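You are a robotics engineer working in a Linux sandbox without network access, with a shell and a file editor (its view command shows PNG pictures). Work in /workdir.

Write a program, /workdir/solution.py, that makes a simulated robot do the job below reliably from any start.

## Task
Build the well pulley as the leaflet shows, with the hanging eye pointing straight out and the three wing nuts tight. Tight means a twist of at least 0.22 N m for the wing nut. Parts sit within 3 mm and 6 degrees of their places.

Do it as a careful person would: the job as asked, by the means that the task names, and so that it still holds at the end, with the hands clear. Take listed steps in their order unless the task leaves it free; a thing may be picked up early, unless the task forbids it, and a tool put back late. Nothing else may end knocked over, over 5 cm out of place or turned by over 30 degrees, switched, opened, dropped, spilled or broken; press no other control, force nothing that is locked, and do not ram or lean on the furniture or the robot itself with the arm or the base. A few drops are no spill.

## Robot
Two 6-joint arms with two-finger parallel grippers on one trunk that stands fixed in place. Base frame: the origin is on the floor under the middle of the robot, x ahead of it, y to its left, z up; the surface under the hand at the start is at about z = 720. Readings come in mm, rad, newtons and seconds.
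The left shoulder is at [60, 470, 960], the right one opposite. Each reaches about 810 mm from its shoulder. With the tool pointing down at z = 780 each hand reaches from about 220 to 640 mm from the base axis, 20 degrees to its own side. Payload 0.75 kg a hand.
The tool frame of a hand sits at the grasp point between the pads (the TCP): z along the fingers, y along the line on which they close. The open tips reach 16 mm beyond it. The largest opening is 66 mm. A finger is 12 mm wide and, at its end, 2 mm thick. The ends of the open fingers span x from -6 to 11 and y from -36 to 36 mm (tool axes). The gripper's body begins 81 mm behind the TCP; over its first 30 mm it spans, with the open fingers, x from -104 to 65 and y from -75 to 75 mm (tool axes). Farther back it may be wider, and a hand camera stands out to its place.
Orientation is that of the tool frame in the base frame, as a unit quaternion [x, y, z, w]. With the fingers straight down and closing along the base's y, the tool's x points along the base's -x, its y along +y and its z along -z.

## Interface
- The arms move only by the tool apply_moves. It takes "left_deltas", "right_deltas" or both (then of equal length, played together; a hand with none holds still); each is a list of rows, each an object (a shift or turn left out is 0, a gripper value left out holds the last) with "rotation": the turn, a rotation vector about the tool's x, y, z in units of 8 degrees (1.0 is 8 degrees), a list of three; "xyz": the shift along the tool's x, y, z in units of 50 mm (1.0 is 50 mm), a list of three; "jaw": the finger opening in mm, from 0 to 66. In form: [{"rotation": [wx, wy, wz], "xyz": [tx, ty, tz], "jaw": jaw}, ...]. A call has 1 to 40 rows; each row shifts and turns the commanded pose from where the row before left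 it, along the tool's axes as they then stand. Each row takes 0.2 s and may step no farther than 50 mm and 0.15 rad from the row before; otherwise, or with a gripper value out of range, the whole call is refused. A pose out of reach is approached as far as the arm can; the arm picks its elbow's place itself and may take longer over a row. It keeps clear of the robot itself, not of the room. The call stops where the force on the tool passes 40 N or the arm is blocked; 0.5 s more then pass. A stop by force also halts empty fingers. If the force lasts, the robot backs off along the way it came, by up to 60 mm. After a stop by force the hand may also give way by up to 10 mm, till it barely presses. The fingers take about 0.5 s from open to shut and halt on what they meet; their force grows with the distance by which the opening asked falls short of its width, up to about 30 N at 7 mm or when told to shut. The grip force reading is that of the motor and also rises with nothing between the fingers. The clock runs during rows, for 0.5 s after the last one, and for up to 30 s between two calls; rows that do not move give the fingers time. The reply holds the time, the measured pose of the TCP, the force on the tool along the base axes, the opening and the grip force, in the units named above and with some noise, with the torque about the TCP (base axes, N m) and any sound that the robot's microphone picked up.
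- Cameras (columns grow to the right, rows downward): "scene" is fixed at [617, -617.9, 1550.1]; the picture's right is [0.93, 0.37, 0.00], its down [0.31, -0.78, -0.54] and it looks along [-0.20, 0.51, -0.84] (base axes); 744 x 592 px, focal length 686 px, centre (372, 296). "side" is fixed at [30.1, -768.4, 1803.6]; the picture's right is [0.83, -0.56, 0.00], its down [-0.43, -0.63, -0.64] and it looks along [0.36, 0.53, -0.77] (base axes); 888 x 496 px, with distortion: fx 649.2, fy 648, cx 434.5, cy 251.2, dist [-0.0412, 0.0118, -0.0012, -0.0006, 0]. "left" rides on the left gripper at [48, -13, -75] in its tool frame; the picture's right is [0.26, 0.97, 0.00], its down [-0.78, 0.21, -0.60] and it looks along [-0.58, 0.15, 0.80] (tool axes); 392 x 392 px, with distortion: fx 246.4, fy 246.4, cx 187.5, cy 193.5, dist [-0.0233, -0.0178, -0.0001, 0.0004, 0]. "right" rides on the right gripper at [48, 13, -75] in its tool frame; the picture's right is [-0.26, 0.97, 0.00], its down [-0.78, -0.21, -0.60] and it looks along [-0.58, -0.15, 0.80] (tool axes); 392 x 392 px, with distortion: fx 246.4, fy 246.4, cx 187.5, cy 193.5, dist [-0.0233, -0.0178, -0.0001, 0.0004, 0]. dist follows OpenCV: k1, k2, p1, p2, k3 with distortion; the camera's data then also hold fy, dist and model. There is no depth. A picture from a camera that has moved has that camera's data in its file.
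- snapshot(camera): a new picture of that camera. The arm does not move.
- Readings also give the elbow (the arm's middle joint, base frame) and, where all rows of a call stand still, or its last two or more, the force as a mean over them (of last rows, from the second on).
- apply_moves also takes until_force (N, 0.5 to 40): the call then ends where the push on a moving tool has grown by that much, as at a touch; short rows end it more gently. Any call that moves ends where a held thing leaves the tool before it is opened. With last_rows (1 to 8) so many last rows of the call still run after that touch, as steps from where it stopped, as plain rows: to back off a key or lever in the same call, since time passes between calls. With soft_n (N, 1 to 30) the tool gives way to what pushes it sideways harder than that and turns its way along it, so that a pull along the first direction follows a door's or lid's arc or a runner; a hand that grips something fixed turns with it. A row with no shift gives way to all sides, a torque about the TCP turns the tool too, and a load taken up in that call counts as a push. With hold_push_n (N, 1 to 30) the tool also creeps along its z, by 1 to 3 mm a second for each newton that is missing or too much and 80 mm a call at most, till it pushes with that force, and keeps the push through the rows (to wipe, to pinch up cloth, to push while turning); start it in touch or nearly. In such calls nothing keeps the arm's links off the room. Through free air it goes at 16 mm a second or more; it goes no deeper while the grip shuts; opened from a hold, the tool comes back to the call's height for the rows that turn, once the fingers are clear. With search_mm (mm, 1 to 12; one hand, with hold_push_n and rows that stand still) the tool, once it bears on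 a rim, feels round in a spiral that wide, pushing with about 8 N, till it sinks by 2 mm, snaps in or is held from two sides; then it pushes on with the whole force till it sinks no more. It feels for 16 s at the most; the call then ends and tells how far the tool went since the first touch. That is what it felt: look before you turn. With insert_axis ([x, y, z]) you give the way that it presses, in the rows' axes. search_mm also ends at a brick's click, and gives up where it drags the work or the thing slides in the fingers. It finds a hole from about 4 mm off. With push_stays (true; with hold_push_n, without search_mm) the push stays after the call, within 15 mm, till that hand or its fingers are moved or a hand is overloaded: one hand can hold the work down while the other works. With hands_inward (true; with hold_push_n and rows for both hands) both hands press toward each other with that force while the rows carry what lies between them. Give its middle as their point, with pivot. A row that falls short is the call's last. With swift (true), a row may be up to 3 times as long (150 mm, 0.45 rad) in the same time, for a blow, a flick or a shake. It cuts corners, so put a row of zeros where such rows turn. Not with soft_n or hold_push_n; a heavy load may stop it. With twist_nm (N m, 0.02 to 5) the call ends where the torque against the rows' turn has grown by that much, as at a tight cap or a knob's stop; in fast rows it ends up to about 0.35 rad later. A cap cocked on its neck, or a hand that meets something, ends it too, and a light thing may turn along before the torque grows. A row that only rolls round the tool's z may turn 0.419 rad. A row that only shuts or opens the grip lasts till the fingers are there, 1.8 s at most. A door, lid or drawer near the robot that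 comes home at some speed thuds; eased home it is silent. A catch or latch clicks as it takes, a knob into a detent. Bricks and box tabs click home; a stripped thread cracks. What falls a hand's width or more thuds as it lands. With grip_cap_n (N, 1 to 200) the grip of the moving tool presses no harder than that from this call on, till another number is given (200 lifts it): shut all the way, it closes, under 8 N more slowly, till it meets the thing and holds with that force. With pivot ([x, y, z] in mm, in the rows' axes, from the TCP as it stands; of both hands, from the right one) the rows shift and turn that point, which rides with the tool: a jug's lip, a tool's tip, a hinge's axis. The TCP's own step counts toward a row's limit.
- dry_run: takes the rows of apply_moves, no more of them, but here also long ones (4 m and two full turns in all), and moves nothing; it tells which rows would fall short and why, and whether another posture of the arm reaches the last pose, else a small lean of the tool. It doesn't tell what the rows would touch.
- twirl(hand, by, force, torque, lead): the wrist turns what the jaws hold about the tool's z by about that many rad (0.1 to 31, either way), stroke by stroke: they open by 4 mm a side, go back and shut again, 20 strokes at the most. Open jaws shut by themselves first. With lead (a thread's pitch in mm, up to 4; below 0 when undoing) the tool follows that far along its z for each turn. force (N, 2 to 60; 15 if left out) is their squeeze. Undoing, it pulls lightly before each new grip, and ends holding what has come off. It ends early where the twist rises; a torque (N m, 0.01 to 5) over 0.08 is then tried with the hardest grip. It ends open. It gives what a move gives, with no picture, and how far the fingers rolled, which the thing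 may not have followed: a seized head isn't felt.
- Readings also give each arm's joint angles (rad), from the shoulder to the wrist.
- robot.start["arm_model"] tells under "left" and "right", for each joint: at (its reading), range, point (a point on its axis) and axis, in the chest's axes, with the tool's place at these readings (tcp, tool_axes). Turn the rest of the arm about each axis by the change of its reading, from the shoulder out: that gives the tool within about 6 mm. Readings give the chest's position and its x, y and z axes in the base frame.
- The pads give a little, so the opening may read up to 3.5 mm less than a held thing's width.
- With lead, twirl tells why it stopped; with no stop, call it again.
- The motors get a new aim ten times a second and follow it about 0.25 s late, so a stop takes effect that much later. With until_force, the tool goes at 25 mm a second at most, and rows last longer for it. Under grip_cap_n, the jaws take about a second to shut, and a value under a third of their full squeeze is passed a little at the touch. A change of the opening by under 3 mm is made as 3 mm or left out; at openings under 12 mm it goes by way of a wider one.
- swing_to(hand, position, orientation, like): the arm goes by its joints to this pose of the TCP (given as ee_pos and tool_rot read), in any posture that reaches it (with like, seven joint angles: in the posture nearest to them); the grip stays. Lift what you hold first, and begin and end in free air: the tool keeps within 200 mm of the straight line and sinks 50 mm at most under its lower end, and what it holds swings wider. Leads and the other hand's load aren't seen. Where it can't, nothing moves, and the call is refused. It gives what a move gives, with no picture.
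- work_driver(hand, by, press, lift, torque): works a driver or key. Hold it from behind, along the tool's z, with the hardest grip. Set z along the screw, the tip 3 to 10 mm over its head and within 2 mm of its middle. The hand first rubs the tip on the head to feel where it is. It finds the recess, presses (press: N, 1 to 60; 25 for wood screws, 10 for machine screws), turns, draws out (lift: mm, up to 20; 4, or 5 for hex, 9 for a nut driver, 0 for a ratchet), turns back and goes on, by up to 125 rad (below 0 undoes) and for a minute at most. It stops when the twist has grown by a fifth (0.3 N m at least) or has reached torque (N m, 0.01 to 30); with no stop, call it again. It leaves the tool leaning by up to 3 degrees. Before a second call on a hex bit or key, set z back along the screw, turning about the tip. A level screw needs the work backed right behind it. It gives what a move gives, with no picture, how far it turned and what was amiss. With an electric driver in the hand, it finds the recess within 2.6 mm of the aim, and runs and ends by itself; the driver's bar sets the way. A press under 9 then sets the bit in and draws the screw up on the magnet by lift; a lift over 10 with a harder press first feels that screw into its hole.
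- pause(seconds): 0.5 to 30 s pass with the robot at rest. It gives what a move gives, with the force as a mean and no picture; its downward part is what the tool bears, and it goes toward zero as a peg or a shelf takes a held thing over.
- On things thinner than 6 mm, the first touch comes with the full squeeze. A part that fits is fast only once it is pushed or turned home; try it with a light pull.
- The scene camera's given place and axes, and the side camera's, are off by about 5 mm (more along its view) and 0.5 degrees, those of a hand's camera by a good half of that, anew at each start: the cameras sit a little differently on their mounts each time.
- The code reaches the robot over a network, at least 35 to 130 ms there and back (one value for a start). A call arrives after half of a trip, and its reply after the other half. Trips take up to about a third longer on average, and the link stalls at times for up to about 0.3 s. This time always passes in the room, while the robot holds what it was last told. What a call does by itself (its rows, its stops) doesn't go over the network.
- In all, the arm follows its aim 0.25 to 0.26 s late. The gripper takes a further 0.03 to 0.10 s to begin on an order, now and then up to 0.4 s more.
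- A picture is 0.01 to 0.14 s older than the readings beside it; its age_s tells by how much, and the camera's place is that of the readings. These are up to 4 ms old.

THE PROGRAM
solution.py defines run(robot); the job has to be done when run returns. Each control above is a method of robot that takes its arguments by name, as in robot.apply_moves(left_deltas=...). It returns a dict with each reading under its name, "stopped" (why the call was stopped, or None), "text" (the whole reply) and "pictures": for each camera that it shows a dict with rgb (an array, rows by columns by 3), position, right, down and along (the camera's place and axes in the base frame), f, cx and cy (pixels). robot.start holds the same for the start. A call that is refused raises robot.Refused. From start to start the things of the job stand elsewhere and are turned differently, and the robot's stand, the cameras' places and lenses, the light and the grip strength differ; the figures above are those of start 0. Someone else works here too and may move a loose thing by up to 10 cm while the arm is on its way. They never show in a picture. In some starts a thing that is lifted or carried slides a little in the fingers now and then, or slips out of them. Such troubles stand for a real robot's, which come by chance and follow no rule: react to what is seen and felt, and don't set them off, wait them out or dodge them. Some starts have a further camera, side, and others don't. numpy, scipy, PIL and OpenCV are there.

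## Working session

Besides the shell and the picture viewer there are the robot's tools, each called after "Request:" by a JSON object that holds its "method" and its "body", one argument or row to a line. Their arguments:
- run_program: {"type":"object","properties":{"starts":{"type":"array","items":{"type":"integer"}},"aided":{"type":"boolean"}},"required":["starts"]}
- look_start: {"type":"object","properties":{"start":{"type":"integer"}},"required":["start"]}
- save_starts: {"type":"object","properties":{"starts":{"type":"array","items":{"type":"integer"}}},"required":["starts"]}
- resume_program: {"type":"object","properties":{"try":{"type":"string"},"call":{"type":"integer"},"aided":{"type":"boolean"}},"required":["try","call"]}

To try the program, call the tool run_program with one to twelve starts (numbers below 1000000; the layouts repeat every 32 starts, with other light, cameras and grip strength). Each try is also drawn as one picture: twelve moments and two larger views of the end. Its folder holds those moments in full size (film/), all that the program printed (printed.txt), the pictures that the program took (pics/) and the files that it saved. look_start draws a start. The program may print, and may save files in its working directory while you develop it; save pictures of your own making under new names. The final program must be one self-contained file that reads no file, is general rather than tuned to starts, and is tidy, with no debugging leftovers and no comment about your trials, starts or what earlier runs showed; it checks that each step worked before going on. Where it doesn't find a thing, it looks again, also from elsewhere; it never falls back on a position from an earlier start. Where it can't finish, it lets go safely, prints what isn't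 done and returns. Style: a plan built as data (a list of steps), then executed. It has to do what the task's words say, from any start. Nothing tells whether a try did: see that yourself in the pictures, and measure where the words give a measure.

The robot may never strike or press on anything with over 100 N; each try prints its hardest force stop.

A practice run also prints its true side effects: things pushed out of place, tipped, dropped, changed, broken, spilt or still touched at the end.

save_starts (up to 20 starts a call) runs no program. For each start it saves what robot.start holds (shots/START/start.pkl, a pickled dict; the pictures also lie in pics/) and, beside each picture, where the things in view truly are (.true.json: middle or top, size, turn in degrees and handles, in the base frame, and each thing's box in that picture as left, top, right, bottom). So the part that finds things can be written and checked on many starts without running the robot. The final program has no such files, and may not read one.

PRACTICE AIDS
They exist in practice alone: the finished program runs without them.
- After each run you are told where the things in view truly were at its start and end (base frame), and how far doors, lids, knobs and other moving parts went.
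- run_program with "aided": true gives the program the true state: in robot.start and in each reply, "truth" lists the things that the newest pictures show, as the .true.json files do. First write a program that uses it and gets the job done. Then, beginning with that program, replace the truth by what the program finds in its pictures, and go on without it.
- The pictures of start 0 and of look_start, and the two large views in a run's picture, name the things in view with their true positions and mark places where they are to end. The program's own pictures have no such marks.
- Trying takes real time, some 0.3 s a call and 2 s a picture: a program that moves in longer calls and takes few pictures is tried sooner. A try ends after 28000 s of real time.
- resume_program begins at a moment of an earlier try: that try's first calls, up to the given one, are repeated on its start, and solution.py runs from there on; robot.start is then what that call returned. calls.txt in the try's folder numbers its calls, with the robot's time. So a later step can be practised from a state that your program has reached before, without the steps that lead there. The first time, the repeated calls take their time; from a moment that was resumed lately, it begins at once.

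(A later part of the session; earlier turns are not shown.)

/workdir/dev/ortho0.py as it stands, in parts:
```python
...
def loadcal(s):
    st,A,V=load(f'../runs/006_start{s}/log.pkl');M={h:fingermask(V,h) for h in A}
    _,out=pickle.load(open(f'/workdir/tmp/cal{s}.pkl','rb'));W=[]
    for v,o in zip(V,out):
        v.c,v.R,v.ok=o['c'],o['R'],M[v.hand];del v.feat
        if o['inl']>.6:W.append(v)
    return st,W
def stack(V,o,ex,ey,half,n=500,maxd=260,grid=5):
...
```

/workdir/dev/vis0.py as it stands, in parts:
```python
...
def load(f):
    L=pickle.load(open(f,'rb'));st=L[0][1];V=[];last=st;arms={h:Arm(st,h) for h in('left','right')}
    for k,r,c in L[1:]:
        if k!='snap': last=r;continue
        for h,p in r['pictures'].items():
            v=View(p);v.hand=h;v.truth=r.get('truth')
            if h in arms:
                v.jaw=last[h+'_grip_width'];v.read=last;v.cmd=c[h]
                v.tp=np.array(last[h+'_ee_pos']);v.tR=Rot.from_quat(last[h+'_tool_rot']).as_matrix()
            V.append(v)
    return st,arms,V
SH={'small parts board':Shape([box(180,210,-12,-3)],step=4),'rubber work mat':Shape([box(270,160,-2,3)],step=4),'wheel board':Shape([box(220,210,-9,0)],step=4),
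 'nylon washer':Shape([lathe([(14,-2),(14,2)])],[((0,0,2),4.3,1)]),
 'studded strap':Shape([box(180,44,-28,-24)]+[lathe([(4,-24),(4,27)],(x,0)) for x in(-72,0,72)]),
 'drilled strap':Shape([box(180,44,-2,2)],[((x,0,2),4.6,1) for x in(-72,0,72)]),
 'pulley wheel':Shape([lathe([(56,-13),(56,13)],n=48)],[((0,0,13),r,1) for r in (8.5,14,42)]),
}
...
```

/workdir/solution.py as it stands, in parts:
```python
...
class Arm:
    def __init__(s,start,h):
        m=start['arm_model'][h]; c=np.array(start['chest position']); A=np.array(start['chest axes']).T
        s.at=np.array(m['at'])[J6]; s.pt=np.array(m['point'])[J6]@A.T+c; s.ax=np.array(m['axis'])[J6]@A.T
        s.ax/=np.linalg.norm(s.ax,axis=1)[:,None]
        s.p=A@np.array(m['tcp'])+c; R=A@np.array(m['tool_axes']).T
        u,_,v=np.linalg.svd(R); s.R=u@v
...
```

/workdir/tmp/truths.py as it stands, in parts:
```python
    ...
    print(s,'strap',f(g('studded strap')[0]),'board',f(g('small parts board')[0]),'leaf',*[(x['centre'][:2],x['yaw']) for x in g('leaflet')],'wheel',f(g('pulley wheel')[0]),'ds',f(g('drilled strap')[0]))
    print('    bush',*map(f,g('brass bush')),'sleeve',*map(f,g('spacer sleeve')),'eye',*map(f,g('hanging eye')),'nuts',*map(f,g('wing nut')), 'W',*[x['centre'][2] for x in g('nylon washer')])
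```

View /workdir/tmp/a.png

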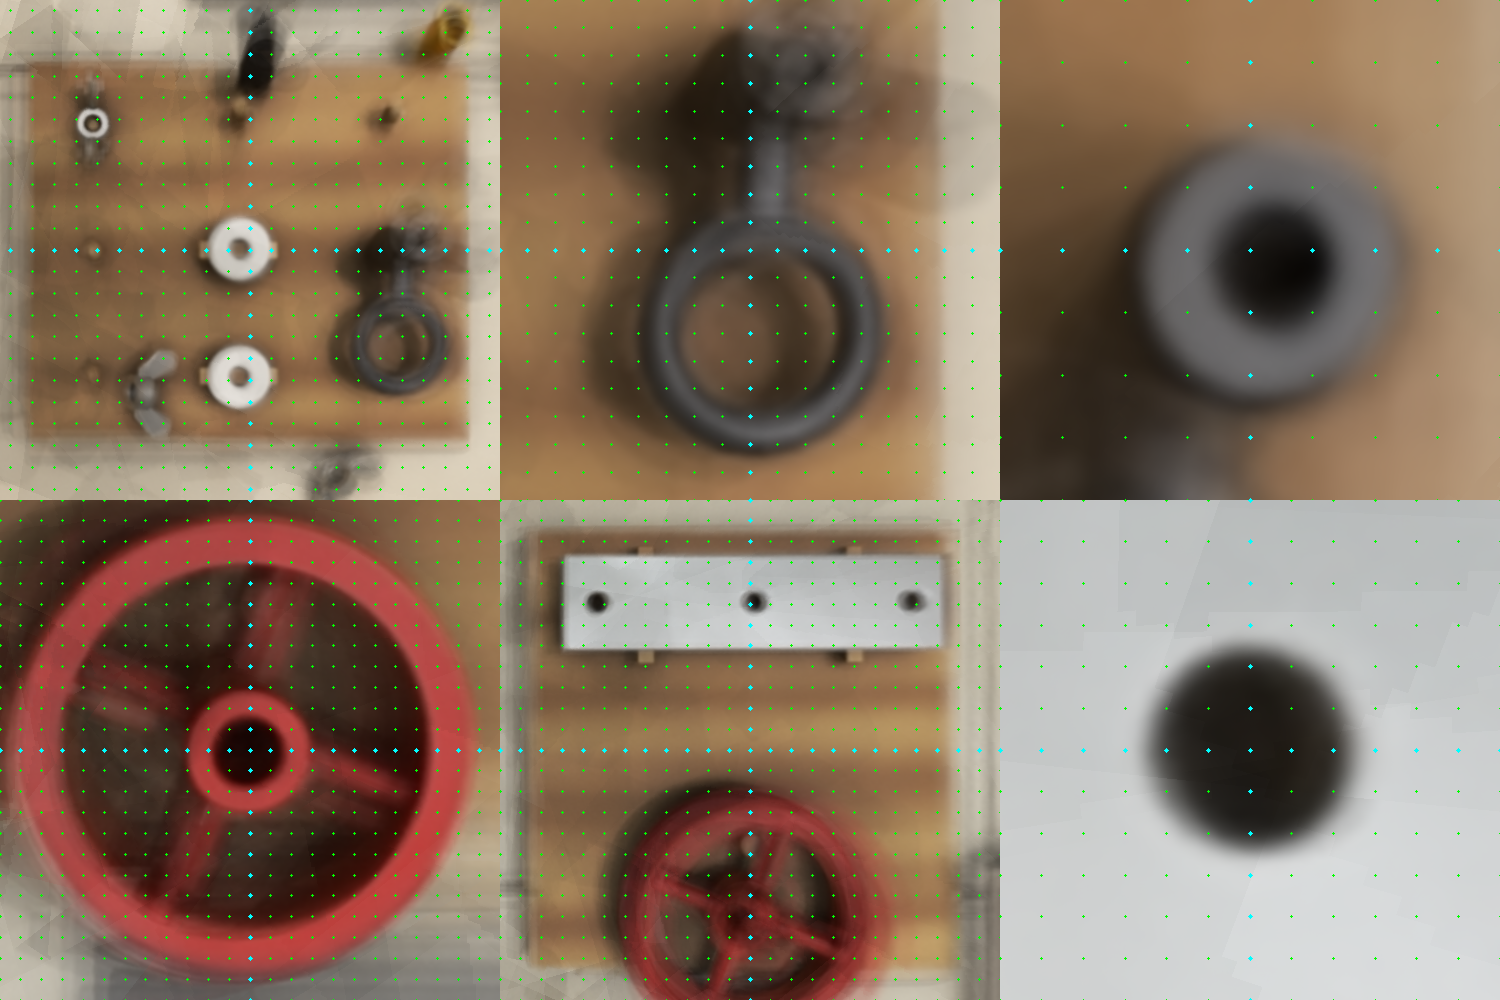

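```bash
mkdir -p /workdir/src; cd /workdir/src; cat > p1_geometry.py <<'E'
"""Builds the well pulley with two arms.

The hand cameras fit the outlines of known shapes. One Kalman filter holds the places of all things and the
errors of both arms, so that every picture also calibrates the arm that took it. Lengths are in mm, angles in rad.
"""
import os

os.environ.setdefault("OPENBLAS_NUM_THREADS", "1")

from dataclasses import dataclass

import cv2
import numpy as np
from scipy.spatial import ConvexHull, cKDTree

cv2.setNumThreads(1)

# ---------------------------------------------------------------------------------------------------- geometry

DEG = np.pi / 180
X, Y, Z = np.eye(3)
TABLE = 720.0
norm = np.linalg.norm


def vec(*values):
    return np.array(values, float)


def unit(v):
    return v / np.maximum(norm(v, axis=-1, keepdims=True), 1e-12)


def cross(a, b):
    return a[..., [1, 2, 0]] * b[..., [2, 0, 1]] - a[..., [2, 0, 1]] * b[..., [1, 2, 0]]


def skew(v):
    return np.array([[0, -v[2], v[1]], [v[2], 0, -v[0]], [-v[1], v[0], 0]])


def rot(v):
    """The rotation matrix of a rotation vector."""
    return cv2.Rodrigues(np.array(v, float))[0]


def rotvec(R):
    """The rotation vector of a rotation matrix."""
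    w = vec(R[2, 1] - R[1, 2], R[0, 2] - R[2, 0], R[1, 0] - R[0, 1]) / 2
    sine, cosine = norm(w), (np.trace(R) - 1) / 2
    if sine < 1e-4:
        return w if cosine > 0 else cv2.Rodrigues(R)[0].ravel()
    return w * np.arctan2(sine, cosine) / sine


def wrap(angle, period=2 * np.pi):
    return (angle + period / 2) % period - period / 2


def heading(v):
    return np.arctan2(v[1], v[0])


def level(angle):
    return vec(np.cos(angle), np.sin(angle), 0)


def between(a, b):
    return np.arctan2(norm(cross(a, b)), a @ b)


def swing(a, b):
    """The shortest rotation that takes direction a to direction b."""
    axis = cross(a, b)
    if norm(axis) < 1e-9:
        axis = cross(a, X if abs(a[0]) < 0.9 else Y)
    return rot(unit(axis) * between(a, b))


def quaternion_matrix(quat):
    x, y, z, w = unit(vec(*quat))
    return np.eye(3) + 2 * w * skew((x, y, z)) + 2 * skew((x, y, z)) @ skew((x, y, z))


@dataclass(frozen=True)
class Pose:
    p: np.ndarray
    R: np.ndarray

    def __matmul__(self, other):
        return Pose(self.p + self.R @ other.p, self.R @ other.R)

    def inv(self):
        return Pose(-self.R.T @ self.p, self.R.T)

    def out(self, points):
        """Points of this frame in the outer frame."""
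        return points @ self.R.T + self.p

    def into(self, points):
        return (points - self.p) @ self.R

    def shifted(self, by):
        return Pose(self.p + by, self.R)

    def turned(self, R, about=None):
        about = self.p if about is None else about
        return Pose(about + R @ (self.p - about), R @ self.R)

    def nudged(self, twist):
        return Pose(self.p + twist[:3], rot(twist[3:]) @ self.R)

    def toward(self, other, share):
        return Pose(self.p + (other.p - self.p) * share, rot(rotvec(other.R @ self.R.T) * share) @ self.R)

    @property
    def axis(self):
        return self.R[:, 2]

    @property
    def yaw(self):
        return heading(self.R[:, 0])

    @property
    def tilt(self):
        return between(self.axis, Z)


def flat(p, yaw=0.0):
    return Pose(vec(*p), rot(Z * yaw))


def box(size, centre):
    return vec(*centre) + np.array([(i, j, k) for i in (-1, 1) for j in (-1, 1) for k in (-1, 1)]) * vec(*size) / 2


def lathe(profile, at=(0, 0), sides=24):
    """The corners of a solid of revolution with this (radius, height) profile."""
    a = np.arange(sides) * 2 * np.pi / sides
    grow = 2 / (1 + np.cos(np.pi / sides))
    return np.vstack([np.c_[at[0] + grow * r * np.cos(a), at[1] + grow * r * np.sin(a), np.full(sides, z)]
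                      for r, z in profile])


def rod(a, b, radius, sides=8):
    a, b = vec(*a), vec(*b)
    return Pose(a, swing(Z, unit(b - a))).out(lathe([(radius, 0), (radius, norm(b - a))], sides=sides))


def circle(centre, radius, step=1.5):
    """Points and tangents along a level circle."""
    a = np.linspace(0, 2 * np.pi, max(14, int(2 * np.pi * radius / step)), endpoint=False)
    return (vec(*centre) + radius * np.c_[np.cos(a), np.sin(a), 0 * a], np.c_[-np.sin(a), np.cos(a), 0 * a])


def line(a, b, step=1.5):
    a, b = vec(*a), vec(*b)
    n = max(1, int(norm(b - a) / step))
    return a + np.outer((np.arange(n) + 0.5) / n, b - a), np.tile(unit(b - a), (n, 1))


class Shape:
    """A rigid shape: convex solids, round holes (centre, radius, facing) and round wires (curve, radius).

    `fillers` are further solids that hide and collide but have no outline of their own; `hollows` are solids
    that have an outline but hide nothing.
    """

    def __init__(self, solids, holes=(), wires=(), fillers=(), hollows=(), step=1.5):
        self.corners = np.vstack([*solids, *fillers, *hollows])
        self.centre = (self.corners.max(0) + self.corners.min(0)) / 2
        self.radius = norm(self.corners - self.centre, axis=1).max()
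        self.solids = [*solids, *fillers]
        planes = [np.unique(ConvexHull(solid).equations.round(4), axis=0) for solid in self.solids]
        self.planes = np.vstack(planes)
        self.first_plane = np.cumsum([0] + [len(p) for p in planes[:-1]])
        rows = [row for solid in (*solids, *hollows) for row in self._edges(solid, step)]
        for centre, radius, facing in holes:
            points, tangents = circle(centre, radius, min(step, 1.5))
            rows += [(p, t, Z * facing, Z * 0, 2 * np.pi * radius / len(points)) for p, t in zip(points, tangents)]
        self.points, self.tangents, self.face_a, self.face_b, self.lengths = map(np.array, zip(*rows))
        self.rim = ~self.face_b.any(1)
        self.crease = (self.face_a * self.face_b).sum(1) < 0.6
        self.wires = wires

    @staticmethod
    def _edges(solid, step):
        hull = ConvexHull(solid)
        for i, triangle in enumerate(hull.simplices):
            for k, j in enumerate(hull.neighbors[i]):
                a, b = hull.equations[i, :3], hull.equations[j, :3]
                if j > i and a @ b < 0.99999:
                    ends = solid[np.delete(triangle, k)]
                    points, tangents = line(*ends, step)
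                    yield from ((p, t, a, b, norm(ends[1] - ends[0]) / len(points)) for p, t in zip(points, tangents))

    def distance(self, points):
        """About how far points lie outside the shape; below zero inside."""
        heights = points @ self.planes[:, :3].T + self.planes[:, 3]
        return np.maximum.reduceat(heights, self.first_plane, axis=1).min(1)

    def hides(self, points, eye, grow=-0.15):
        """Which points the shape hides from an eye."""
        hidden = np.zeros(len(points), bool)
        way = eye - points
        along = np.clip(((self.centre - points) * way).sum(1) / (way * way).sum(1), 0, 1)
        near = norm(points + way * along[:, None] - self.centre, axis=1) < self.radius + max(grow, 0)
        if near.any():
            heights = points[near] @ self.planes[:, :3].T + self.planes[:, 3] - grow
            slopes = way[near] @ self.planes[:, :3].T
            meets = -heights / np.where(slopes == 0, 1e-9, slopes)
            enters = np.maximum.reduceat(np.where(slopes < 0, meets, 0), self.first_plane, axis=1)
            leaves = np.minimum.reduceat(np.where(slopes >= 0, meets, 1), self.first_plane, axis=1)
            hidden[near] = (np.maximum(enters, 0) < np.minimum(leaves, 1)).any(1)
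        return hidden

    def outline(self, eye):
        """The edges that an eye sees: points, tangents, outward directions (zero on creases) and lengths."""
        sight = eye - self.points
        a, b = (sight * self.face_a).sum(1) > 0, (sight * self.face_b).sum(1) > 0
        i = np.flatnonzero(np.where(self.rim, a, (a != b) | (a & self.crease)))
        outward = (self.face_a[i] + self.face_b[i]) * ((a != b) & ~self.rim)[i, None]
        parts = [(self.points[i], self.tangents[i], outward, self.lengths[i])]
        for (points, tangents), radius in self.wires:
            side = unit(cross(tangents, eye - points))
            lengths = np.full(len(points), norm(points[1] - points[0]))
            parts += [(points + s * radius * side, tangents, s * side, lengths) for s in (-1, 1)]
        parts = [np.concatenate(column) for column in zip(*parts)]
        seen = ~self.hides(parts[0], eye, -0.4 if self.wires else -0.15)
        return [column[seen] for column in parts]


# ------------------------------------------------------------------------------------------------------- the kit

PITCH = 75.0          # from stud to stud
STUD_TOP = 55.0       # heights over the foot of the studded strap
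PLATE = 4.0
EYE_REACH = 44.0      # from the axis of the eye's tube to the middle of its ring
WING = [(6.0, 1.5), (8.5, 1.5), (16.5, 7.0), (20.0, 14.0), (18.0, 19.0), (13.5, 20.0), (10.0, 17.0), (6.0, 9.0)]


def tube(radius, length, bore):
    return Shape([lathe([(radius, 0), (radius, length)])], [((0, 0, length), bore, 1), ((0, 0, 0), bore, -1)])


def ring_of_rods(centre, radius, thickness, count):
    corners = [vec(*centre) + radius * level(a) for a in np.linspace(0, 2 * np.pi, count + 1)]
    return [rod(a, b, thickness, 6) for a, b in zip(corners, corners[1:])]


def wheel_shape():
    ends = np.linspace(0, 2 * np.pi, 17)
    rim = [np.array([r * level(a) + Z * z for r in (44.9, 56) for a in pair for z in (0, 26)])
           for pair in zip(ends, ends[1:])]
    spokes = [(level(a) * 16 + Z * 13, level(a) * 43 + Z * 13) for a in np.arange(4) * np.pi / 2]
    holes = [((0, 0, z), r, facing) for z, facing in ((26, 1), (0, -1)) for r in (8.8, 44)]
    return Shape([lathe([(14.5, 0), (14.5, 26)])], holes, [(line(a, b, 3), 3.5) for a, b in spokes],
                 rim + [rod(a, b, 3.3, 6) for a, b in spokes], [lathe([(56, 0), (56, 26)], sides=48)], step=3)


def peg(x, y, radius, top):
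    return lathe([(radius, 9), (radius, top)], (x, y), 10)


SHAPES = {
    "mat": Shape([box((270, 160, 5), (0, 0, 2.5))], step=6),
    "parts board": Shape([box((180, 210, 9), (0, 0, 4.5))], step=5, fillers=[
        *(peg(x, -72, 3, 15) for x in (-58, 0, 58)), peg(-58, -5, 3.2, 25), peg(-58, 65, 3.2, 25), peg(0, 65, 3.2, 25),
        *(solid for x in (0, 58) for solid in (box((9, 36, 8), (x, -5, 13)), peg(x, -5, 3.2, 20.5)))]),
    "wheel board": Shape([box((220, 210, 9), (0, 0, 4.5))], step=5, fillers=[
        peg(45, 0, 5, 19), *(box((56, 8, 8), (-70, y, 13)) for y in (-50, 50))]),
    "studded strap": Shape([box((180, 44, PLATE), (0, 0, PLATE / 2))] + [
        lathe([(4, PLATE), (4, STUD_TOP - 1), (3.2, STUD_TOP)], (x, 0), 16) for x in (-PITCH, 0, PITCH)], step=2),
    "drilled strap": Shape([box((180, 44, PLATE), (0, 0, PLATE / 2))], [
        ((x, 0, z), 5, facing) for x in (-PITCH, 0, PITCH) for z, facing in ((PLATE, 1), (0, -1))], step=2),
    "washer": tube(14, 4, 4.8),
    "bush": tube(8, 27, 4.8),
    "sleeve": tube(8, 35, 4.8),
    "wheel": wheel_shape(),
    "eye": Shape([lathe([(10, 0), (10, 35)])], [((0, 0, 35), 5, 1), ((0, 0, 0), 5, -1)],
                 [(circle((EYE_REACH, 0, 17.5), 20.3, 2.5), 3.7), (line((11, 0, 17.5), (20, 0, 17.5), 2), 4)],
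                 ring_of_rods((EYE_REACH, 0, 17.5), 20.3, 3.3, 12) + [rod((9, 0, 17.5), (22, 0, 17.5), 3.7)]),
    "nut": Shape([lathe([(8, 0), (7.2, 10)])] + [
        np.array([(s * x, y, z) for x, z in WING for y in (-1.6, 1.6)]) for s in (-1, 1)],
        [((0, 0, 10), 4.3, 1), ((0, 0, 0), 4.3, -1)]),
}
E
cat > p2_arm.py <<'E'


# ------------------------------------------------------------------------------------------------------ the arms

DOWN = np.diag([-1.0, 1.0, -1.0])


def hand_axes(yaw, tilt=0.0, lean=0.0):
    """Fingers down with the camera looking along yaw; tilt lifts the tips that way, lean lifts them to the left."""
    return rot(Z * yaw) @ rot(-Y * tilt) @ rot(X * lean) @ DOWN


def finger_solids(side):
    """One finger of the shut gripper in tool axes."""
    blade = [(-1.5, 0, 16), (6, 0, 16), (-1.5, 2, 16), (6, 2, 16), (-17, 0, -52), (22, 0, -52),
             (-17, 22, -52), (22, 22, -52)]
    root = box((42, 34, 38), (3, 17, -62))
    return [np.array(blade, float) * (1, side, 1), root * (1, side, 1)]


FINGERS = {side: Shape(finger_solids(side)) for side in (-1, 1)}


class Arm:
    """The geometry of one arm. Joints: waist, shoulder, elbow, forearm roll, wrist pitch, wrist roll."""

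    LOW = vec(-2.6, -0.9, 0.26, -2.9, 0.25, -2.98)
    HIGH = vec(2.6, 1.39, 2.7, 2.9, 2.12, 2.98)
    # How far each error of the arm is expected to lie from zero.
    SPREAD = np.r_[vec(0.8, 0.5, 0.6, 2.2, 1.5, 3.0) * DEG,      # joint offsets
                   vec(0.3, 0.3, 0.3) * DEG,                      # sag of shoulder, elbow and wrist
                   1.5, 1.5, 1.0, vec(0.15, 0.15) * DEG,          # place and lean of the base
                   1.0, 1.0,                                      # lengths of the links
                   vec(0.4, 0.4, 0.4), vec(0.1, 0.1, 0.1) * DEG,  # what is left, which changes as the arm moves
                   vec(2, 2, 2), vec(0.3, 0.3, 0.3) * DEG]        # the camera on its mount
    REST, MOUNT = slice(16, 22), slice(22, 28)

    def __init__(self, start, name):
        model = start["arm_model"][name]
        points = np.array(model["point"])
        self.name = name
        self.shoulder = vec(*start["chest position"]) + points[1] @ np.array(start["chest axes"])
        self.upper, self.fore = norm(points[3] - points[1]), norm(points[5] - points[3])
        self.palm = norm(model["tcp"] - points[5])
        self.mount = self.read(start).inv() @ camera_pose(start["pictures"][name])
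        self.errors = np.zeros(len(self.SPREAD))

    def read(self, reply):
        return Pose(vec(*reply[f"{self.name}_ee_pos"]), quaternion_matrix(reply[f"{self.name}_tool_rot"]))

    def chain(self, q):
        """The tool's pose, and a point on and the direction of each joint's axis."""
        waist = rot(Z * q[0])
        upper, fore = waist @ rot(Y * q[1]), waist @ rot(Y * (q[1] + q[2]))
        pitched = fore @ rot(Z * q[3]) @ rot(Y * q[4])
        elbow = self.shoulder + self.upper * upper[:, 2]
        wrist = elbow + self.fore * fore[:, 2]
        tool = Pose(wrist + self.palm * pitched[:, 2], pitched @ rot(Z * q[5]))
        return (tool, np.array([self.shoulder, self.shoulder, elbow, wrist, wrist, wrist]),
                np.array([Z, waist[:, 1], waist[:, 1], fore[:, 2], pitched[:, 1], pitched[:, 2]]))

    def forward(self, q):
        return self.chain(q)[0]

    def inverse(self, tool):
        """The joints that the readings would show at this pose; out of reach, the elbow comes out straight."""
        d = tool.p - self.palm * tool.axis - self.shoulder
        cosine = (d @ d - self.upper ** 2 - self.fore ** 2) / (2 * self.upper * self.fore)
        elbow = np.arccos(np.clip(cosine, -1, 1))
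        shoulder = (np.arctan2(np.hypot(d[0], d[1]), d[2])
                    - np.arctan2(self.fore * np.sin(elbow), self.upper + self.fore * np.cos(elbow)))
        W = (rot(Z * heading(d)) @ rot(Y * (shoulder + elbow))).T @ tool.R
        return vec(heading(d), shoulder, elbow, np.arctan2(W[1, 2], W[0, 2]), np.arccos(np.clip(W[2, 2], -1, 1)),
                   np.arctan2(W[2, 1], -W[2, 0]))

    @staticmethod
    def load(q):
        """Gravity's torque on shoulder, elbow and wrist, as shares of the greatest."""
        wrist = np.sin(q[1] + q[2]) * np.cos(q[4]) + np.cos(q[1] + q[2]) * np.sin(q[4]) * np.cos(q[3])
        elbow = 0.8 * np.sin(q[1] + q[2]) + 0.2 * wrist
        return vec(0.6 * np.sin(q[1]) + 0.4 * elbow, elbow, wrist)

    def offsets(self, q):
        offsets = self.errors[:6].copy()
        offsets[[1, 2, 4]] += self.errors[6:9] * self.load(q)
        return offsets

    def true(self, q, twists=False):
        """Where the tool truly is at these readings; with twists, also how that changes with each error."""
        tool, points, axes = self.chain(q + self.offsets(q))
        joints = np.vstack([cross(axes, tool.p - points).T, axes.T])
        small = np.zeros((6, 13))
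        small[:3, :3] = np.eye(3)
        small[:, 3:5] = np.vstack([-skew(tool.p - self.shoulder), np.eye(3)])[:, :2]
        small[:3, 5], small[:3, 6] = unit(points[2] - points[1]), axes[3]
        small[:, 7:] = np.eye(6)
        tool = tool.nudged(small @ self.errors[9:22])
        return (tool, np.hstack([joints, joints[:, [1, 2, 4]] * self.load(q), small])) if twists else tool

    def true_mount(self):
        return self.mount.nudged(self.errors[self.MOUNT])

    def solve(self, tool):
        """The readings at which the tool truly has this pose."""
        aim = tool
        for _ in range(3):
            q = self.inverse(aim)
            q = q - self.offsets(q)
            aim = tool @ self.true(q).inv() @ aim if q[2] > 0.1 else aim
        return q

    def reaches(self, q):
        return bool(np.all(q >= self.LOW) and np.all(q <= self.HIGH))
E
cat > p3_vision.py <<'E'


# ------------------------------------------------------------------------------------------------------ pictures

BINS = 8


def camera_pose(picture):
    u, _, v = np.linalg.svd(np.array([picture["right"], picture["down"], picture["along"]], float).T)
    return Pose(vec(*picture["position"]), u @ v)


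def sample(image, pixels, how=cv2.INTER_LINEAR):
    """The image's values at a rows x columns x 2 array of pixel positions; zero outside."""
    return cv2.remap(image, pixels.astype(np.float32), None, how)


class View:
    """A picture, with the state of the arms when it was taken."""

    def __init__(self, name, picture, joints, jaws):
        self.name, self.joints, self.jaws = name, joints, jaws
        self.pose = camera_pose(picture)
        self.f = vec(picture["f"], picture.get("fy", picture["f"]))
        self.middle = vec(picture["cx"], picture["cy"]) - 0.5
        self.dist = vec(*picture.get("dist", np.zeros(5)))
        self.rgb = np.asarray(picture["rgb"])[..., :3]
        smooth = cv2.GaussianBlur(self.rgb.astype(np.float32), (0, 0), 0.8)
        logs = np.log(smooth + 14)
        # Lightness, warmth and redness; the last two hardly change in a shadow.
        self.colour = np.dstack([np.sqrt(smooth.mean(2) + 12) / 8, 1.2 * (logs[..., 0] - logs[..., 2]),
                                 1.2 * (logs[..., 0] - logs[..., 1])])
        self.free = np.zeros(self.rgb.shape[:2], np.uint8)
        self.free[2:-2, 2:-2] = 1
        self._ridges = None

    def pixels(self, points):
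        local = self.pose.into(points)
        xy = local[..., :2] / np.maximum(local[..., 2:], 1e-2)
        r2 = np.minimum((xy * xy).sum(-1, keepdims=True), 1.6)
        k1, k2, p1, p2, k3 = self.dist
        slant = 2 * (xy @ vec(p2, p1))[..., None]
        return self.f * (xy * (1 + r2 * (k1 + r2 * (k2 + r2 * k3)) + slant) + r2 * vec(p2, p1)) + self.middle

    def gradients(self, points):
        """How column and row change with the place of each point: n x 2 x 3."""
        local = self.pose.into(points)
        g = np.zeros((len(points), 2, 3))
        g[:, 0, 0] = g[:, 1, 1] = 1
        g[:, :, 2] = -local[:, :2] / local[:, 2:]
        return (g * self.f[:, None] / local[:, 2, None, None]) @ self.pose.R.T

    def shows(self, points):
        """Which points lie in the picture, and not behind the hand's own fingers."""
        u = np.rint(np.clip(self.pixels(points), 0, vec(*self.free.shape[::-1]) - 1)).astype(int)
        return (self.free[u[..., 1], u[..., 0]] > 0) & (self.pose.into(points)[..., 2] > 20)

    def ridges(self):
        """How strong an edge of each direction is at each pixel, from 0 to 1."""
        if self._ridges is None:
            gx, gy = (cv2.Sobel(self.colour, -1, *order, scale=1 / 8) for order in ((1, 0), (0, 1)))
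            xx, xy, yy = (gx * gx).sum(2), (gx * gy).sum(2), (gy * gy).sum(2)
            total = xx + yy + 1e-9
            strength = np.clip((np.sqrt(total) - 0.012) / 0.05, 0, 1)
            self._ridges = np.array([
                strength * ((xx * c * c + 2 * xy * c * s + yy * s * s) / total) ** 3
                for c, s, _ in map(level, np.arange(BINS) * np.pi / BINS)], np.float32)
        return self._ridges

    def edge_support(self, pixels, normals):
        """The strength of an edge with each normal at pixel positions (... x n x 2)."""
        height, width = self.free.shape
        bins = np.rint(np.arctan2(normals[:, 1], normals[:, 0]) * BINS / np.pi).astype(int) % BINS
        column = np.clip(pixels[..., 0] + 0.5, 0, width - 1).astype(int)
        row = np.clip(pixels[..., 1] + 0.5, 0, height - 1).astype(int)
        return self.ridges()[bins, row, column]

    def nearest_edges(self, pixels, normals, reach):
        """How far along each normal the nearest clear edge lies, how clear it is, and its step in lightness."""
        steps = np.arange(-reach - 1, reach + 1.01, 0.5)
        grid = pixels[:, None] + steps[:, None] * normals[:, None]
        sideways = (normals[:, ::-1] * (-1, 1))[:, None]
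        profile = sum(sample(self.colour, grid + k * sideways) for k in (-1, 0, 1)) / 3
        slopes = profile[:, 2:] - profile[:, :-2]
        size, steps = norm(slopes, axis=2), steps[1:-1]
        inner = size[:, 1:-1]
        peaks = (inner > size[:, 2:]) & (inner >= size[:, :-2]) & (sample(self.free, grid[:, 2:-2], 0) > 0)
        scores = peaks * np.sqrt(np.minimum(inner, 0.15)) * np.exp(-0.5 * (steps[1:-1] / (0.8 * reach)) ** 2)
        i, j = np.arange(len(pixels)), scores.argmax(1) + 1
        before, at, after = size[i, j - 1], size[i, j], size[i, j + 1]
        offsets = steps[j] + np.clip(0.25 * (before - after) / np.minimum(before - 2 * at + after, -1e-9), -0.5, 0.5)
        return offsets, np.clip((at - 0.015) / 0.05, 0, 1) * (scores.max(1) > 0), slopes[i, j, 0]


@dataclass
class Edges:
    """The outline of one thing in one picture."""
    points: np.ndarray
    pixels: np.ndarray
    normals: np.ndarray
    gradients: np.ndarray
    outer: np.ndarray
    weights: np.ndarray


def edges_in(view, shape, pose, hiders=()):
    """The edges of a shape that a view should show; hiders are (shape, pose) pairs that may be in the way."""
    points, tangents, outward, lengths = shape.outline(pose.into(view.pose.p))
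    points = pose.out(points)
    keep = view.shows(points)
    for other, where in hiders:
        if keep.any():
            keep[keep] = ~other.hides(where.into(points[keep]), where.into(view.pose.p), 0.6)
    points = points[keep]
    gradients = view.gradients(points)
    along = np.einsum("nij,nj->ni", gradients, tangents[keep] @ pose.R.T)
    normals = unit(along)[:, ::-1] * (-1, 1)
    side = np.einsum("ni,nij,nj->n", normals, gradients, outward[keep] @ pose.R.T)
    normals[side < 0] *= -1
    return Edges(points, view.pixels(points), normals, gradients, side != 0, norm(along, axis=1) * lengths[keep])


# --------------------------------------------------------------------------------------------------- the tracker

class Thing:
    """Something in the room. The pose of a held thing is kept in its holder's tool axes."""

    def __init__(self, kind, slot):
        self.kind, self.shape, self.slot = kind, SHAPES[kind], slot
        self.pose = None
        self.holder = None
        self.support = 0.0     # the share of its outline that the last pictures bore out
        self.shown = 0.0       # the length of that outline in pixels


def twist_about_origin(centre):
    """Turns a shift and a turn about a centre into the same motion about the origin."""
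    return np.block([[np.eye(3), skew(centre)], [np.zeros((3, 3)), np.eye(3)]])


class Tracker:
    """An iterated Kalman filter over the errors of the arms and the poses of the things."""

    CORRELATION = 25.0     # edge pixels that count as one measurement
    EDGE_NOISE = 0.4

    def __init__(self, arms, kinds):
        self.arms = arms
        width = len(Arm.SPREAD)
        self.arm_slots = {name: slice(i * width, (i + 1) * width) for i, name in enumerate(arms)}
        # Blur makes light areas look larger, by an amount of each camera's own.
        self.glow_slots = {name: 2 * width + i for i, name in enumerate(arms)}
        self.glow = dict.fromkeys(arms, 0.0)
        first = 2 * width + 2
        self.things = [Thing(kind, slice(first + 6 * i, first + 6 * i + 6)) for i, kind in enumerate(kinds)]
        self.cov = np.diag(np.r_[Arm.SPREAD, Arm.SPREAD, 0.4, 0.4, np.ones(6 * len(kinds))] ** 2)

    def known(self):
        return [thing for thing in self.things if thing.pose is not None]

    def pose_of(self, thing, joints):
        return thing.pose if thing.holder is None else self.arms[thing.holder].true(joints[thing.holder]) @ thing.pose

    def put(self, thing, pose, spread, holder=None):
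        """Starts a thing's estimate afresh; spread holds the doubts in its three shifts and three turns."""
        thing.pose, thing.holder = pose, holder
        self.cov[thing.slot, :] = self.cov[:, thing.slot] = 0
        self.cov[thing.slot, thing.slot] = np.diag(vec(*spread) ** 2)

    def doubt(self, thing, spread):
        self.cov[thing.slot, thing.slot] += np.diag(vec(*spread) ** 2)

    def arm_moved(self, name, travel):
        """What was learnt about the arm's error at one place fades with the way that it has gone (mm)."""
        keep = np.exp(-travel / 80)
        first = self.arm_slots[name].start
        rest = slice(first + Arm.REST.start, first + Arm.REST.stop)
        self.arms[name].errors[Arm.REST] *= keep
        self.cov[rest, :] *= keep
        self.cov[:, rest] *= keep
        self.cov[rest, rest] += np.diag(Arm.SPREAD[Arm.REST] ** 2) * (1 - keep * keep)

    def _tool_twists(self, name, q):
        tool, columns = self.arms[name].true(q, twists=True)
        twists = np.zeros((6, len(self.cov)))
        first = self.arm_slots[name].start
        twists[:, first:first + columns.shape[1]] = twist_about_origin(tool.p) @ columns
        return tool, twists

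    def aim(self, view):
        """Puts a hand's view where its camera truly is; returns how that changes with the filter's state."""
        tool, twists = self._tool_twists(view.name, view.joints[view.name])
        view.pose = tool @ self.arms[view.name].true_mount()
        last = self.arm_slots[view.name].stop
        twists[:, last - 6:last] = twist_about_origin(view.pose.p) @ np.kron(np.eye(2), tool.R)
        return twists

    def _thing_twists(self, thing, joints):
        if thing.holder is None:
            pose, axes, twists = thing.pose, np.eye(3), np.zeros((6, len(self.cov)))
        else:
            tool, twists = self._tool_twists(thing.holder, joints[thing.holder])
            pose, axes = tool @ thing.pose, tool.R
        twists[:, thing.slot] = twist_about_origin(pose.out(thing.shape.centre)) @ np.kron(np.eye(2), axes)
        return pose, twists

    def _apply(self, change):
        for name, arm in self.arms.items():
            arm.errors += change[self.arm_slots[name]]
            self.glow[name] += change[self.glow_slots[name]]
        for thing in self.known():
            twist = change[thing.slot]
            thing.pose = thing.pose.turned(rot(twist[3:]), thing.pose.out(thing.shape.centre)).shifted(twist[:3])

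    def fingers(self, name, view):
        tool = self.arms[name].true(view.joints[name])
        return [(shape, tool.shifted(tool.R[:, 1] * side * view.jaws[name] / 2)) for side, shape in FINGERS.items()]

    def mask_fingers(self, view):
        self.aim(view)
        covered = np.zeros_like(view.free)
        for shape, pose in self.fingers(view.name, view):
            for solid in shape.solids:
                points = np.linspace(solid[:, None], solid[None], 9).reshape(-1, 3)
                points = pose.out(points)
                points = points[view.pose.into(points)[:, 2] > 4]
                if len(points):
                    outline = cv2.convexHull(np.clip(view.pixels(points), -3000, 3000).astype(np.int32))
                    cv2.fillConvexPoly(covered, outline, 1)
        dark = cv2.morphologyEx((view.colour[..., 0] < 1.05).astype(np.uint8), cv2.MORPH_OPEN, np.ones((3, 3)))
        covered |= cv2.dilate(covered, np.ones((11, 11))) & dark
        view.free &= 1 - cv2.dilate(covered, np.ones((5, 5)))

    def hiders(self, view, but=None):
        pairs = [(thing.shape, self.pose_of(thing, view.joints)) for thing in self.known() if thing is not but]
        return pairs + [pair for name in self.arms if name != view.name for pair in self.fingers(name, view)]

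    def _outlines(self, views, things):
        """For each view and thing: the edges, and how they move with the filter's state."""
        found = []
        for view in views:
            camera = self.aim(view)
            hiders = self.hiders(view)
            own = {id(thing): i for i, thing in enumerate(self.known())}
            for thing in things:
                pose, twists = self._thing_twists(thing, view.joints)
                centre = view.pose.into(pose.out(thing.shape.centre))
                if norm(centre) - thing.shape.radius > 380 or centre[2] + thing.shape.radius < 0.6 * norm(centre):
                    continue
                others = [pair for i, pair in enumerate(hiders) if i != own[id(thing)]]
                edges = edges_in(view, thing.shape, pose, others)
                if edges.weights.sum() > 25:
                    found.append((view, thing, edges, twists - camera))
        return found

    @staticmethod
    def _pixel_twists(edges):
        """How each edge point moves in the picture with a motion about the origin: n x 2 x 6."""
        return np.concatenate([edges.gradients, cross(edges.points[:, None], edges.gradients)], axis=2)

    def _search(self, outlines):
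        """The change of state that lays the outlines best on edges, along the three most doubtful directions."""
        values, vectors = np.linalg.eigh(self.cov)
        root = vectors * np.sqrt(np.maximum(values, 0))
        picked = [np.arange(len(edges.points))[::1 + len(edges.points) // 90] for _, _, edges, _ in outlines]
        moves = [self._pixel_twists(edges)[i] @ (twists @ root) for (_, _, edges, twists), i in zip(outlines, picked)]
        across = np.vstack([np.einsum("ni,nik->nk", edges.normals[i], move)
                            for (_, _, edges, _), i, move in zip(outlines, picked, moves)])
        _, sizes, directions = np.linalg.svd(across / np.sqrt(len(across)), full_matrices=False)
        if sizes[0] < 0.9:
            return np.zeros(len(root)), sizes[0]
        counts = np.clip(np.ceil(sizes[:3] * 2.8 / 1.2), 0, (16, 14, 6)).astype(int)
        grid = np.stack(np.meshgrid(*[np.linspace(-2.8, 2.8, 2 * n + 1) * (n > 0) for n in counts]), -1).reshape(-1, 3)
        grid = grid[norm(grid, axis=1) < 3.3]
        scores = np.zeros(len(grid))
        for (view, _, edges, _), i, move in zip(outlines, picked, moves):
            pixels = edges.pixels[i] + np.einsum("nik,gk->gni", move @ directions[:3].T, grid)
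            scores += view.edge_support(pixels, edges.normals[i]).mean(1) * np.sqrt(edges.weights.sum())
        best = grid[np.argmax(scores * np.exp(-0.01 * (grid ** 2).sum(1)))]
        return root @ (best @ directions[:3]), sizes[0]

    def _measure(self, outlines, reach):
        """The measured offsets of the outlines' points, with their weights and how they depend on the state."""
        rows = []
        for view, thing, edges, twists in outlines:
            offsets, clarity, lighter = view.nearest_edges(edges.pixels, edges.normals, reach)
            weights = edges.weights / self.CORRELATION / self.EDGE_NOISE ** 2
            pairs = cKDTree(edges.pixels).query_pairs(3.5, output_type="ndarray")
            apart = np.abs(((edges.pixels[pairs[:, 0]] - edges.pixels[pairs[:, 1]]) * edges.normals[pairs[:, 0]]).sum(1))
            weights[np.unique(pairs[apart > 1.2])] *= 0.25
            glow = -np.clip(lighter / 0.12, -1, 1)
            columns = np.c_[np.einsum("ni,nik->nk", edges.normals, self._pixel_twists(edges)), glow]
            states = np.vstack([twists, np.eye(1, len(self.cov), self.glow_slots[view.name])])
            rows.append((thing, offsets - glow * self.glow[view.name], clarity, weights, columns, states, edges))
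        return rows

    def update(self, views, things=None):
        """Fits things (all known ones, unless named) to pictures. One that the pictures don't bear out is left."""
        things = self.known() if things is None else list(things)
        for thing in things:
            thing.support = thing.shown = 0.0
        while things:
            saved = ([arm.errors.copy() for arm in self.arms.values()], dict(self.glow),
                     [thing.pose for thing in self.things])
            cov = self._fit(views, things)
            doubted = [thing for thing in things if thing.shown > 0 and thing.support < 0.3]
            if not doubted:
                self.cov = cov
                break
            for arm, errors in zip(self.arms.values(), saved[0]):
                arm.errors = errors
            self.glow = saved[1]
            for thing, pose in zip(self.things, saved[2]):
                thing.pose = pose
            things = [thing for thing in things if thing not in doubted]
        for view in views:
            self.aim(view)

    def _fit(self, views, things):
        outlines = self._outlines(views, things)
        if not outlines:
            return self.cov
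        total, doubt = self._search(outlines)
        self._apply(total)
        for reach in [8, 6] * bool(doubt > 6) + [5, 4] * bool(doubt > 2) + [3, 2, 2]:
            rows = self._measure(self._outlines(views, things), reach)
            change = np.zeros(len(total))
            for _ in range(4):
                information, pull = np.zeros_like(self.cov), np.zeros(len(total))
                for _, offsets, clarity, weights, columns, states, _ in rows:
                    misfit = (offsets - columns @ (states @ change)) / (0.4 * reach)
                    weighted = columns.T * (weights * clarity / (1 + misfit ** 2) ** 2 * (2 / reach) ** 2)
                    information += states.T @ (weighted @ columns) @ states
                    pull += states.T @ (weighted @ offsets)
                cov = np.linalg.solve(np.eye(len(total)) + self.cov @ information, self.cov)
                change = cov @ (pull + information @ total) - total
            self._apply(change)
            total = total + change
        for thing in things:
            fits = [(edges.weights, clarity * (np.abs(offsets - columns @ (states @ change)) < 1.2))
                    for owner, offsets, clarity, _, columns, states, edges in rows if owner is thing]
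            thing.shown = sum(lengths.sum() for lengths, _ in fits)
            thing.support = sum(lengths @ good for lengths, good in fits) / max(thing.shown, 1)
        return (cov + cov.T) / 2
E
cat > ../dev/build.py <<'E'
import glob,sys
def source(upto='p9'):
    return ''.join(open(f).read() for f in sorted(glob.glob('/workdir/src/p*.py')) if f.split('/')[-1][:2]<=upto)
if __name__=='__main__':
    s=source(sys.argv[1] if len(sys.argv)>1 else 'p9')
    for f in sys.argv[2:]: s+='\n\n'+open(f).read()
    open('/workdir/solution.py','w').write(s)
E
cat > ../dev/lib.py <<'E'
import sys,pickle,time,glob
sys.path.insert(0,'/workdir/dev')
import build
open('/workdir/tmp/core.py','w').write(build.source())
sys.path.insert(0,'/workdir/tmp')
from core import *
np.set_printoptions(precision=2,suppress=True,linewidth=200)
KIND={'rubber work mat':('mat',2),'small parts board':('parts board',12),'wheel board':('wheel board',9),'studded strap':('studded strap',28),'drilled strap':('drilled strap',2),'nylon washer':('washer',2),'brass bush':('bush',13),'spacer sleeve':('sleeve',18),'pulley wheel':('wheel',13),'hanging eye':('eye',0),'wing nut':('nut',10)}
def overlay(v,pairs,z=2,roi=None,mask=False):
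    im=cv2.resize(v.rgb,None,fx=z,fy=z,interpolation=cv2.INTER_CUBIC)
    if mask: im[cv2.resize(v.free,im.shape[1::-1],interpolation=0)==0,2]=120
    for i,(sh,p) in enumerate(pairs):
        e=edges_in(v,sh,p,[x for j,x in enumerate(pairs) if j!=i])
        for x,y in np.rint((e.pixels+.5)*z-.5).astype(int): im[y:y+1+(z>2),x:x+2]=(0,255,0)
    if roi is not None:
        c,h=roi;u=np.clip(np.rint(v.pixels(np.array(c,float))*z).astype(int),h,np.array(im.shape[1::-1])-h);im=im[u[1]-h:u[1]+h,u[0]-h:u[0]+h]
    return im
def tile(ims,n,f='/workdir/tmp/a.png'):
    h=max(i.shape[0] for i in ims);w=max(i.shape[1] for i in ims)
    W=np.zeros((h*((len(ims)+n-1)//n),w*n,3),np.uint8)
    for i,im in enumerate(ims): W[i//n*h:i//n*h+im.shape[0],i%n*w:i%n*w+im.shape[1]]=im
    cv2.imwrite(f,W[...,::-1])
def oldlog(f):
    L=pickle.load(open(f,'rb'));st=L[0][1];last=st;arms={h:Arm(st,h) for h in('left','right')};V=[]
    for k,r,c in L[1:]:
        if k!='snap': last=r;continue
        for h,p in r['pictures'].items():
            if h not in arms: continue
            J={n:a.inverse(a.read(last)) for n,a in arms.items()};J[h]=arms[h].inverse(camera_pose(p)@arms[h].mount.inv())
            V.append((h,p,J,{n:last[n+'_grip_width'] for n in arms}))
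    return st,arms,V
E
cd ../dev; cat > t1.py <<'E'
from lib import *
s=int(sys.argv[1])
st,arms,V=oldlog(f'../runs/006_start{s}/log.pkl')
T=[t for t in st['truth'] if t['name'] in KIND and t['tilt']==0]
tr=Tracker(arms,[KIND[t['name']][0] for t in T])
for th,t in zip(tr.things,T):
    p=vec(*t['centre'])-Z*KIND[t['name']][1];p[2]=t['foot_top_z'][0]
    tr.put(th,flat(p,t['yaw']*DEG),(1,1,.1,.001,.001,.01))
VV=[]
for i,a in enumerate(V[:72]):
    t0=time.time();v=View(*a);tr.mask_fingers(v);p0=v.pose;tr.update([v]);v._ridges=None
    if i%36<4 or i%9==0: print(i,'%.2fs'%(time.time()-t0),v.pose.p-p0.p,rotvec(v.pose.R@p0.R.T)/DEG,' '.join(f'{t.kind[:7]}:{t.support:.2f}' for t in tr.things if t.shown))
    VV.append((v,[(t.shape,t.pose) for t in tr.things]))
for n,a in arms.items(): print(n,a.errors[:9]/DEG,a.errors[9:12],a.errors[22:25],a.errors[25:]/DEG,tr.glow[n])
for t in tr.things: print(t.kind,t.pose.p,round(t.pose.yaw/DEG,2),end='; ')
for v,_ in VV: del v.colour
ex=[]
for a in V[72:]:
    v=View(*a);tr.mask_fingers(v);ex.append(v)
pickle.dump((tr,VV,ex),open(f'/workdir/tmp/t1_{s}.pkl','wb'))
tile([overlay(*VV[i],z=1.4,mask=True) for i in (1,23,37)]+[overlay(ex[i],[],z=1.4,mask=True) for i in (1,7,4)],3)
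E
python3 t1.py 21
```

```text
0 0.24s [ 4.12 -9.33  0.17] [ 0.43  1.75 -2.55] studded:0.97 washer:0.81 washer:0.82 sleeve:0.89 nut:0.89 mat:0.99 parts b:0.93
1 0.08s [-1.58  1.99  1.12] [0.3  0.64 0.06] washer:0.88 washer:0.78 bush:0.75 sleeve:1.00 nut:0.80 mat:1.00 parts b:0.94
2 0.06s [ 3.7  -0.12  0.35] [ 0.03  0.44 -0.23] studded:0.75 washer:0.55 washer:0.99 bush:0.57 sleeve:0.65 nut:0.76 mat:0.81 parts b:1.00
3 0.05s [0.01 0.35 0.4 ] [-0.02  0.02 -0.05] washer:1.00 washer:0.93 bush:0.78 nut:0.73 mat:0.71 parts b:0.99
9 0.06s [-0.76  0.42 -0.23] [-0.04  0.06 -0.06] studded:0.87 washer:0.65 washer:0.47 bush:0.93 sleeve:0.78 mat:0.87 parts b:0.95
18 0.07s [-0.04 -0.06 -0.1 ] [-0.    0.03  0.  ] studded:0.86 washer:0.38 washer:0.38 bush:0.59 sleeve:0.57 nut:0.43 mat:0.69 parts b:0.66
27 0.05s [-0.06  0.04 -0.09] [-0.01 -0.02 -0.01] studded:0.85 sleeve:0.96 mat:1.00 parts b:0.58
36 0.15s [ 5.05  5.9  -0.23] [ 2.14  0.14 -2.44] drilled:0.84 wheel b:0.97
37 0.07s [-0.51 -2.13 -0.03] [0.32 0.24 0.01] drilled:0.73 wheel b:0.94
38 0.07s [ 1.9  -0.42  0.12] [0.01 0.3  0.03] studded:0.85 drilled:0.94 mat:0.86 wheel b:0.90
39 0.04s [-0.14  0.11 -0.07] [-0.02 -0.03  0.01] drilled:0.94 mat:0.81 wheel b:0.97
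45 0.04s [ 0.2   0.33 -0.13] [-0.01  0.05 -0.01] studded:0.90 drilled:0.69 mat:0.58 wheel b:0.88
54 0.04s [-0.01 -0.04 -0.03] [-0.    0.01  0.  ] drilled:0.78 wheel b:0.98
63 0.06s [ 0.03  0.   -0.03] [ 0.01 -0.   -0.01] studded:0.91 bush:0.79 sleeve:0.82 mat:0.91 parts b:0.91
left [-0.24  0.08  0.06  0.71  1.15  2.18  0.03  0.07 -0.08] [3.59 0.63 0.69] [-1.44  0.98  1.14] [0.02 0.14 0.04] 0.2718921187012808
right [-0.73 -1.29  0.92  2.42  1.85  0.78  0.71 -0.74  0.07] [ 5.48 -1.01  1.15] [ 0.14 -0.86  2.03] [-0.54  0.02 -0.33] 0.3406547818308034
studded strap [465.01 -25.5  724.94] -90.1; washer [ 409.27 -289.9   737.09] -90.01; washer [ 409.15 -347.63  737.1 ] -89.99; bush [ 504.02 -192.66  719.99] 145.0; sleeve [ 417.52 -208.38  728.95] 124.0; drilled strap [429.7  329.45 737.02] 0.42; nut [ 342.29 -232.13  728.94] -90.24; mat [464.84 -25.32 720.06] -90.08; wheel board [430.1  259.38 720.05] -89.55; parts board [ 414.12 -289.18  719.82] -90.23; 
```

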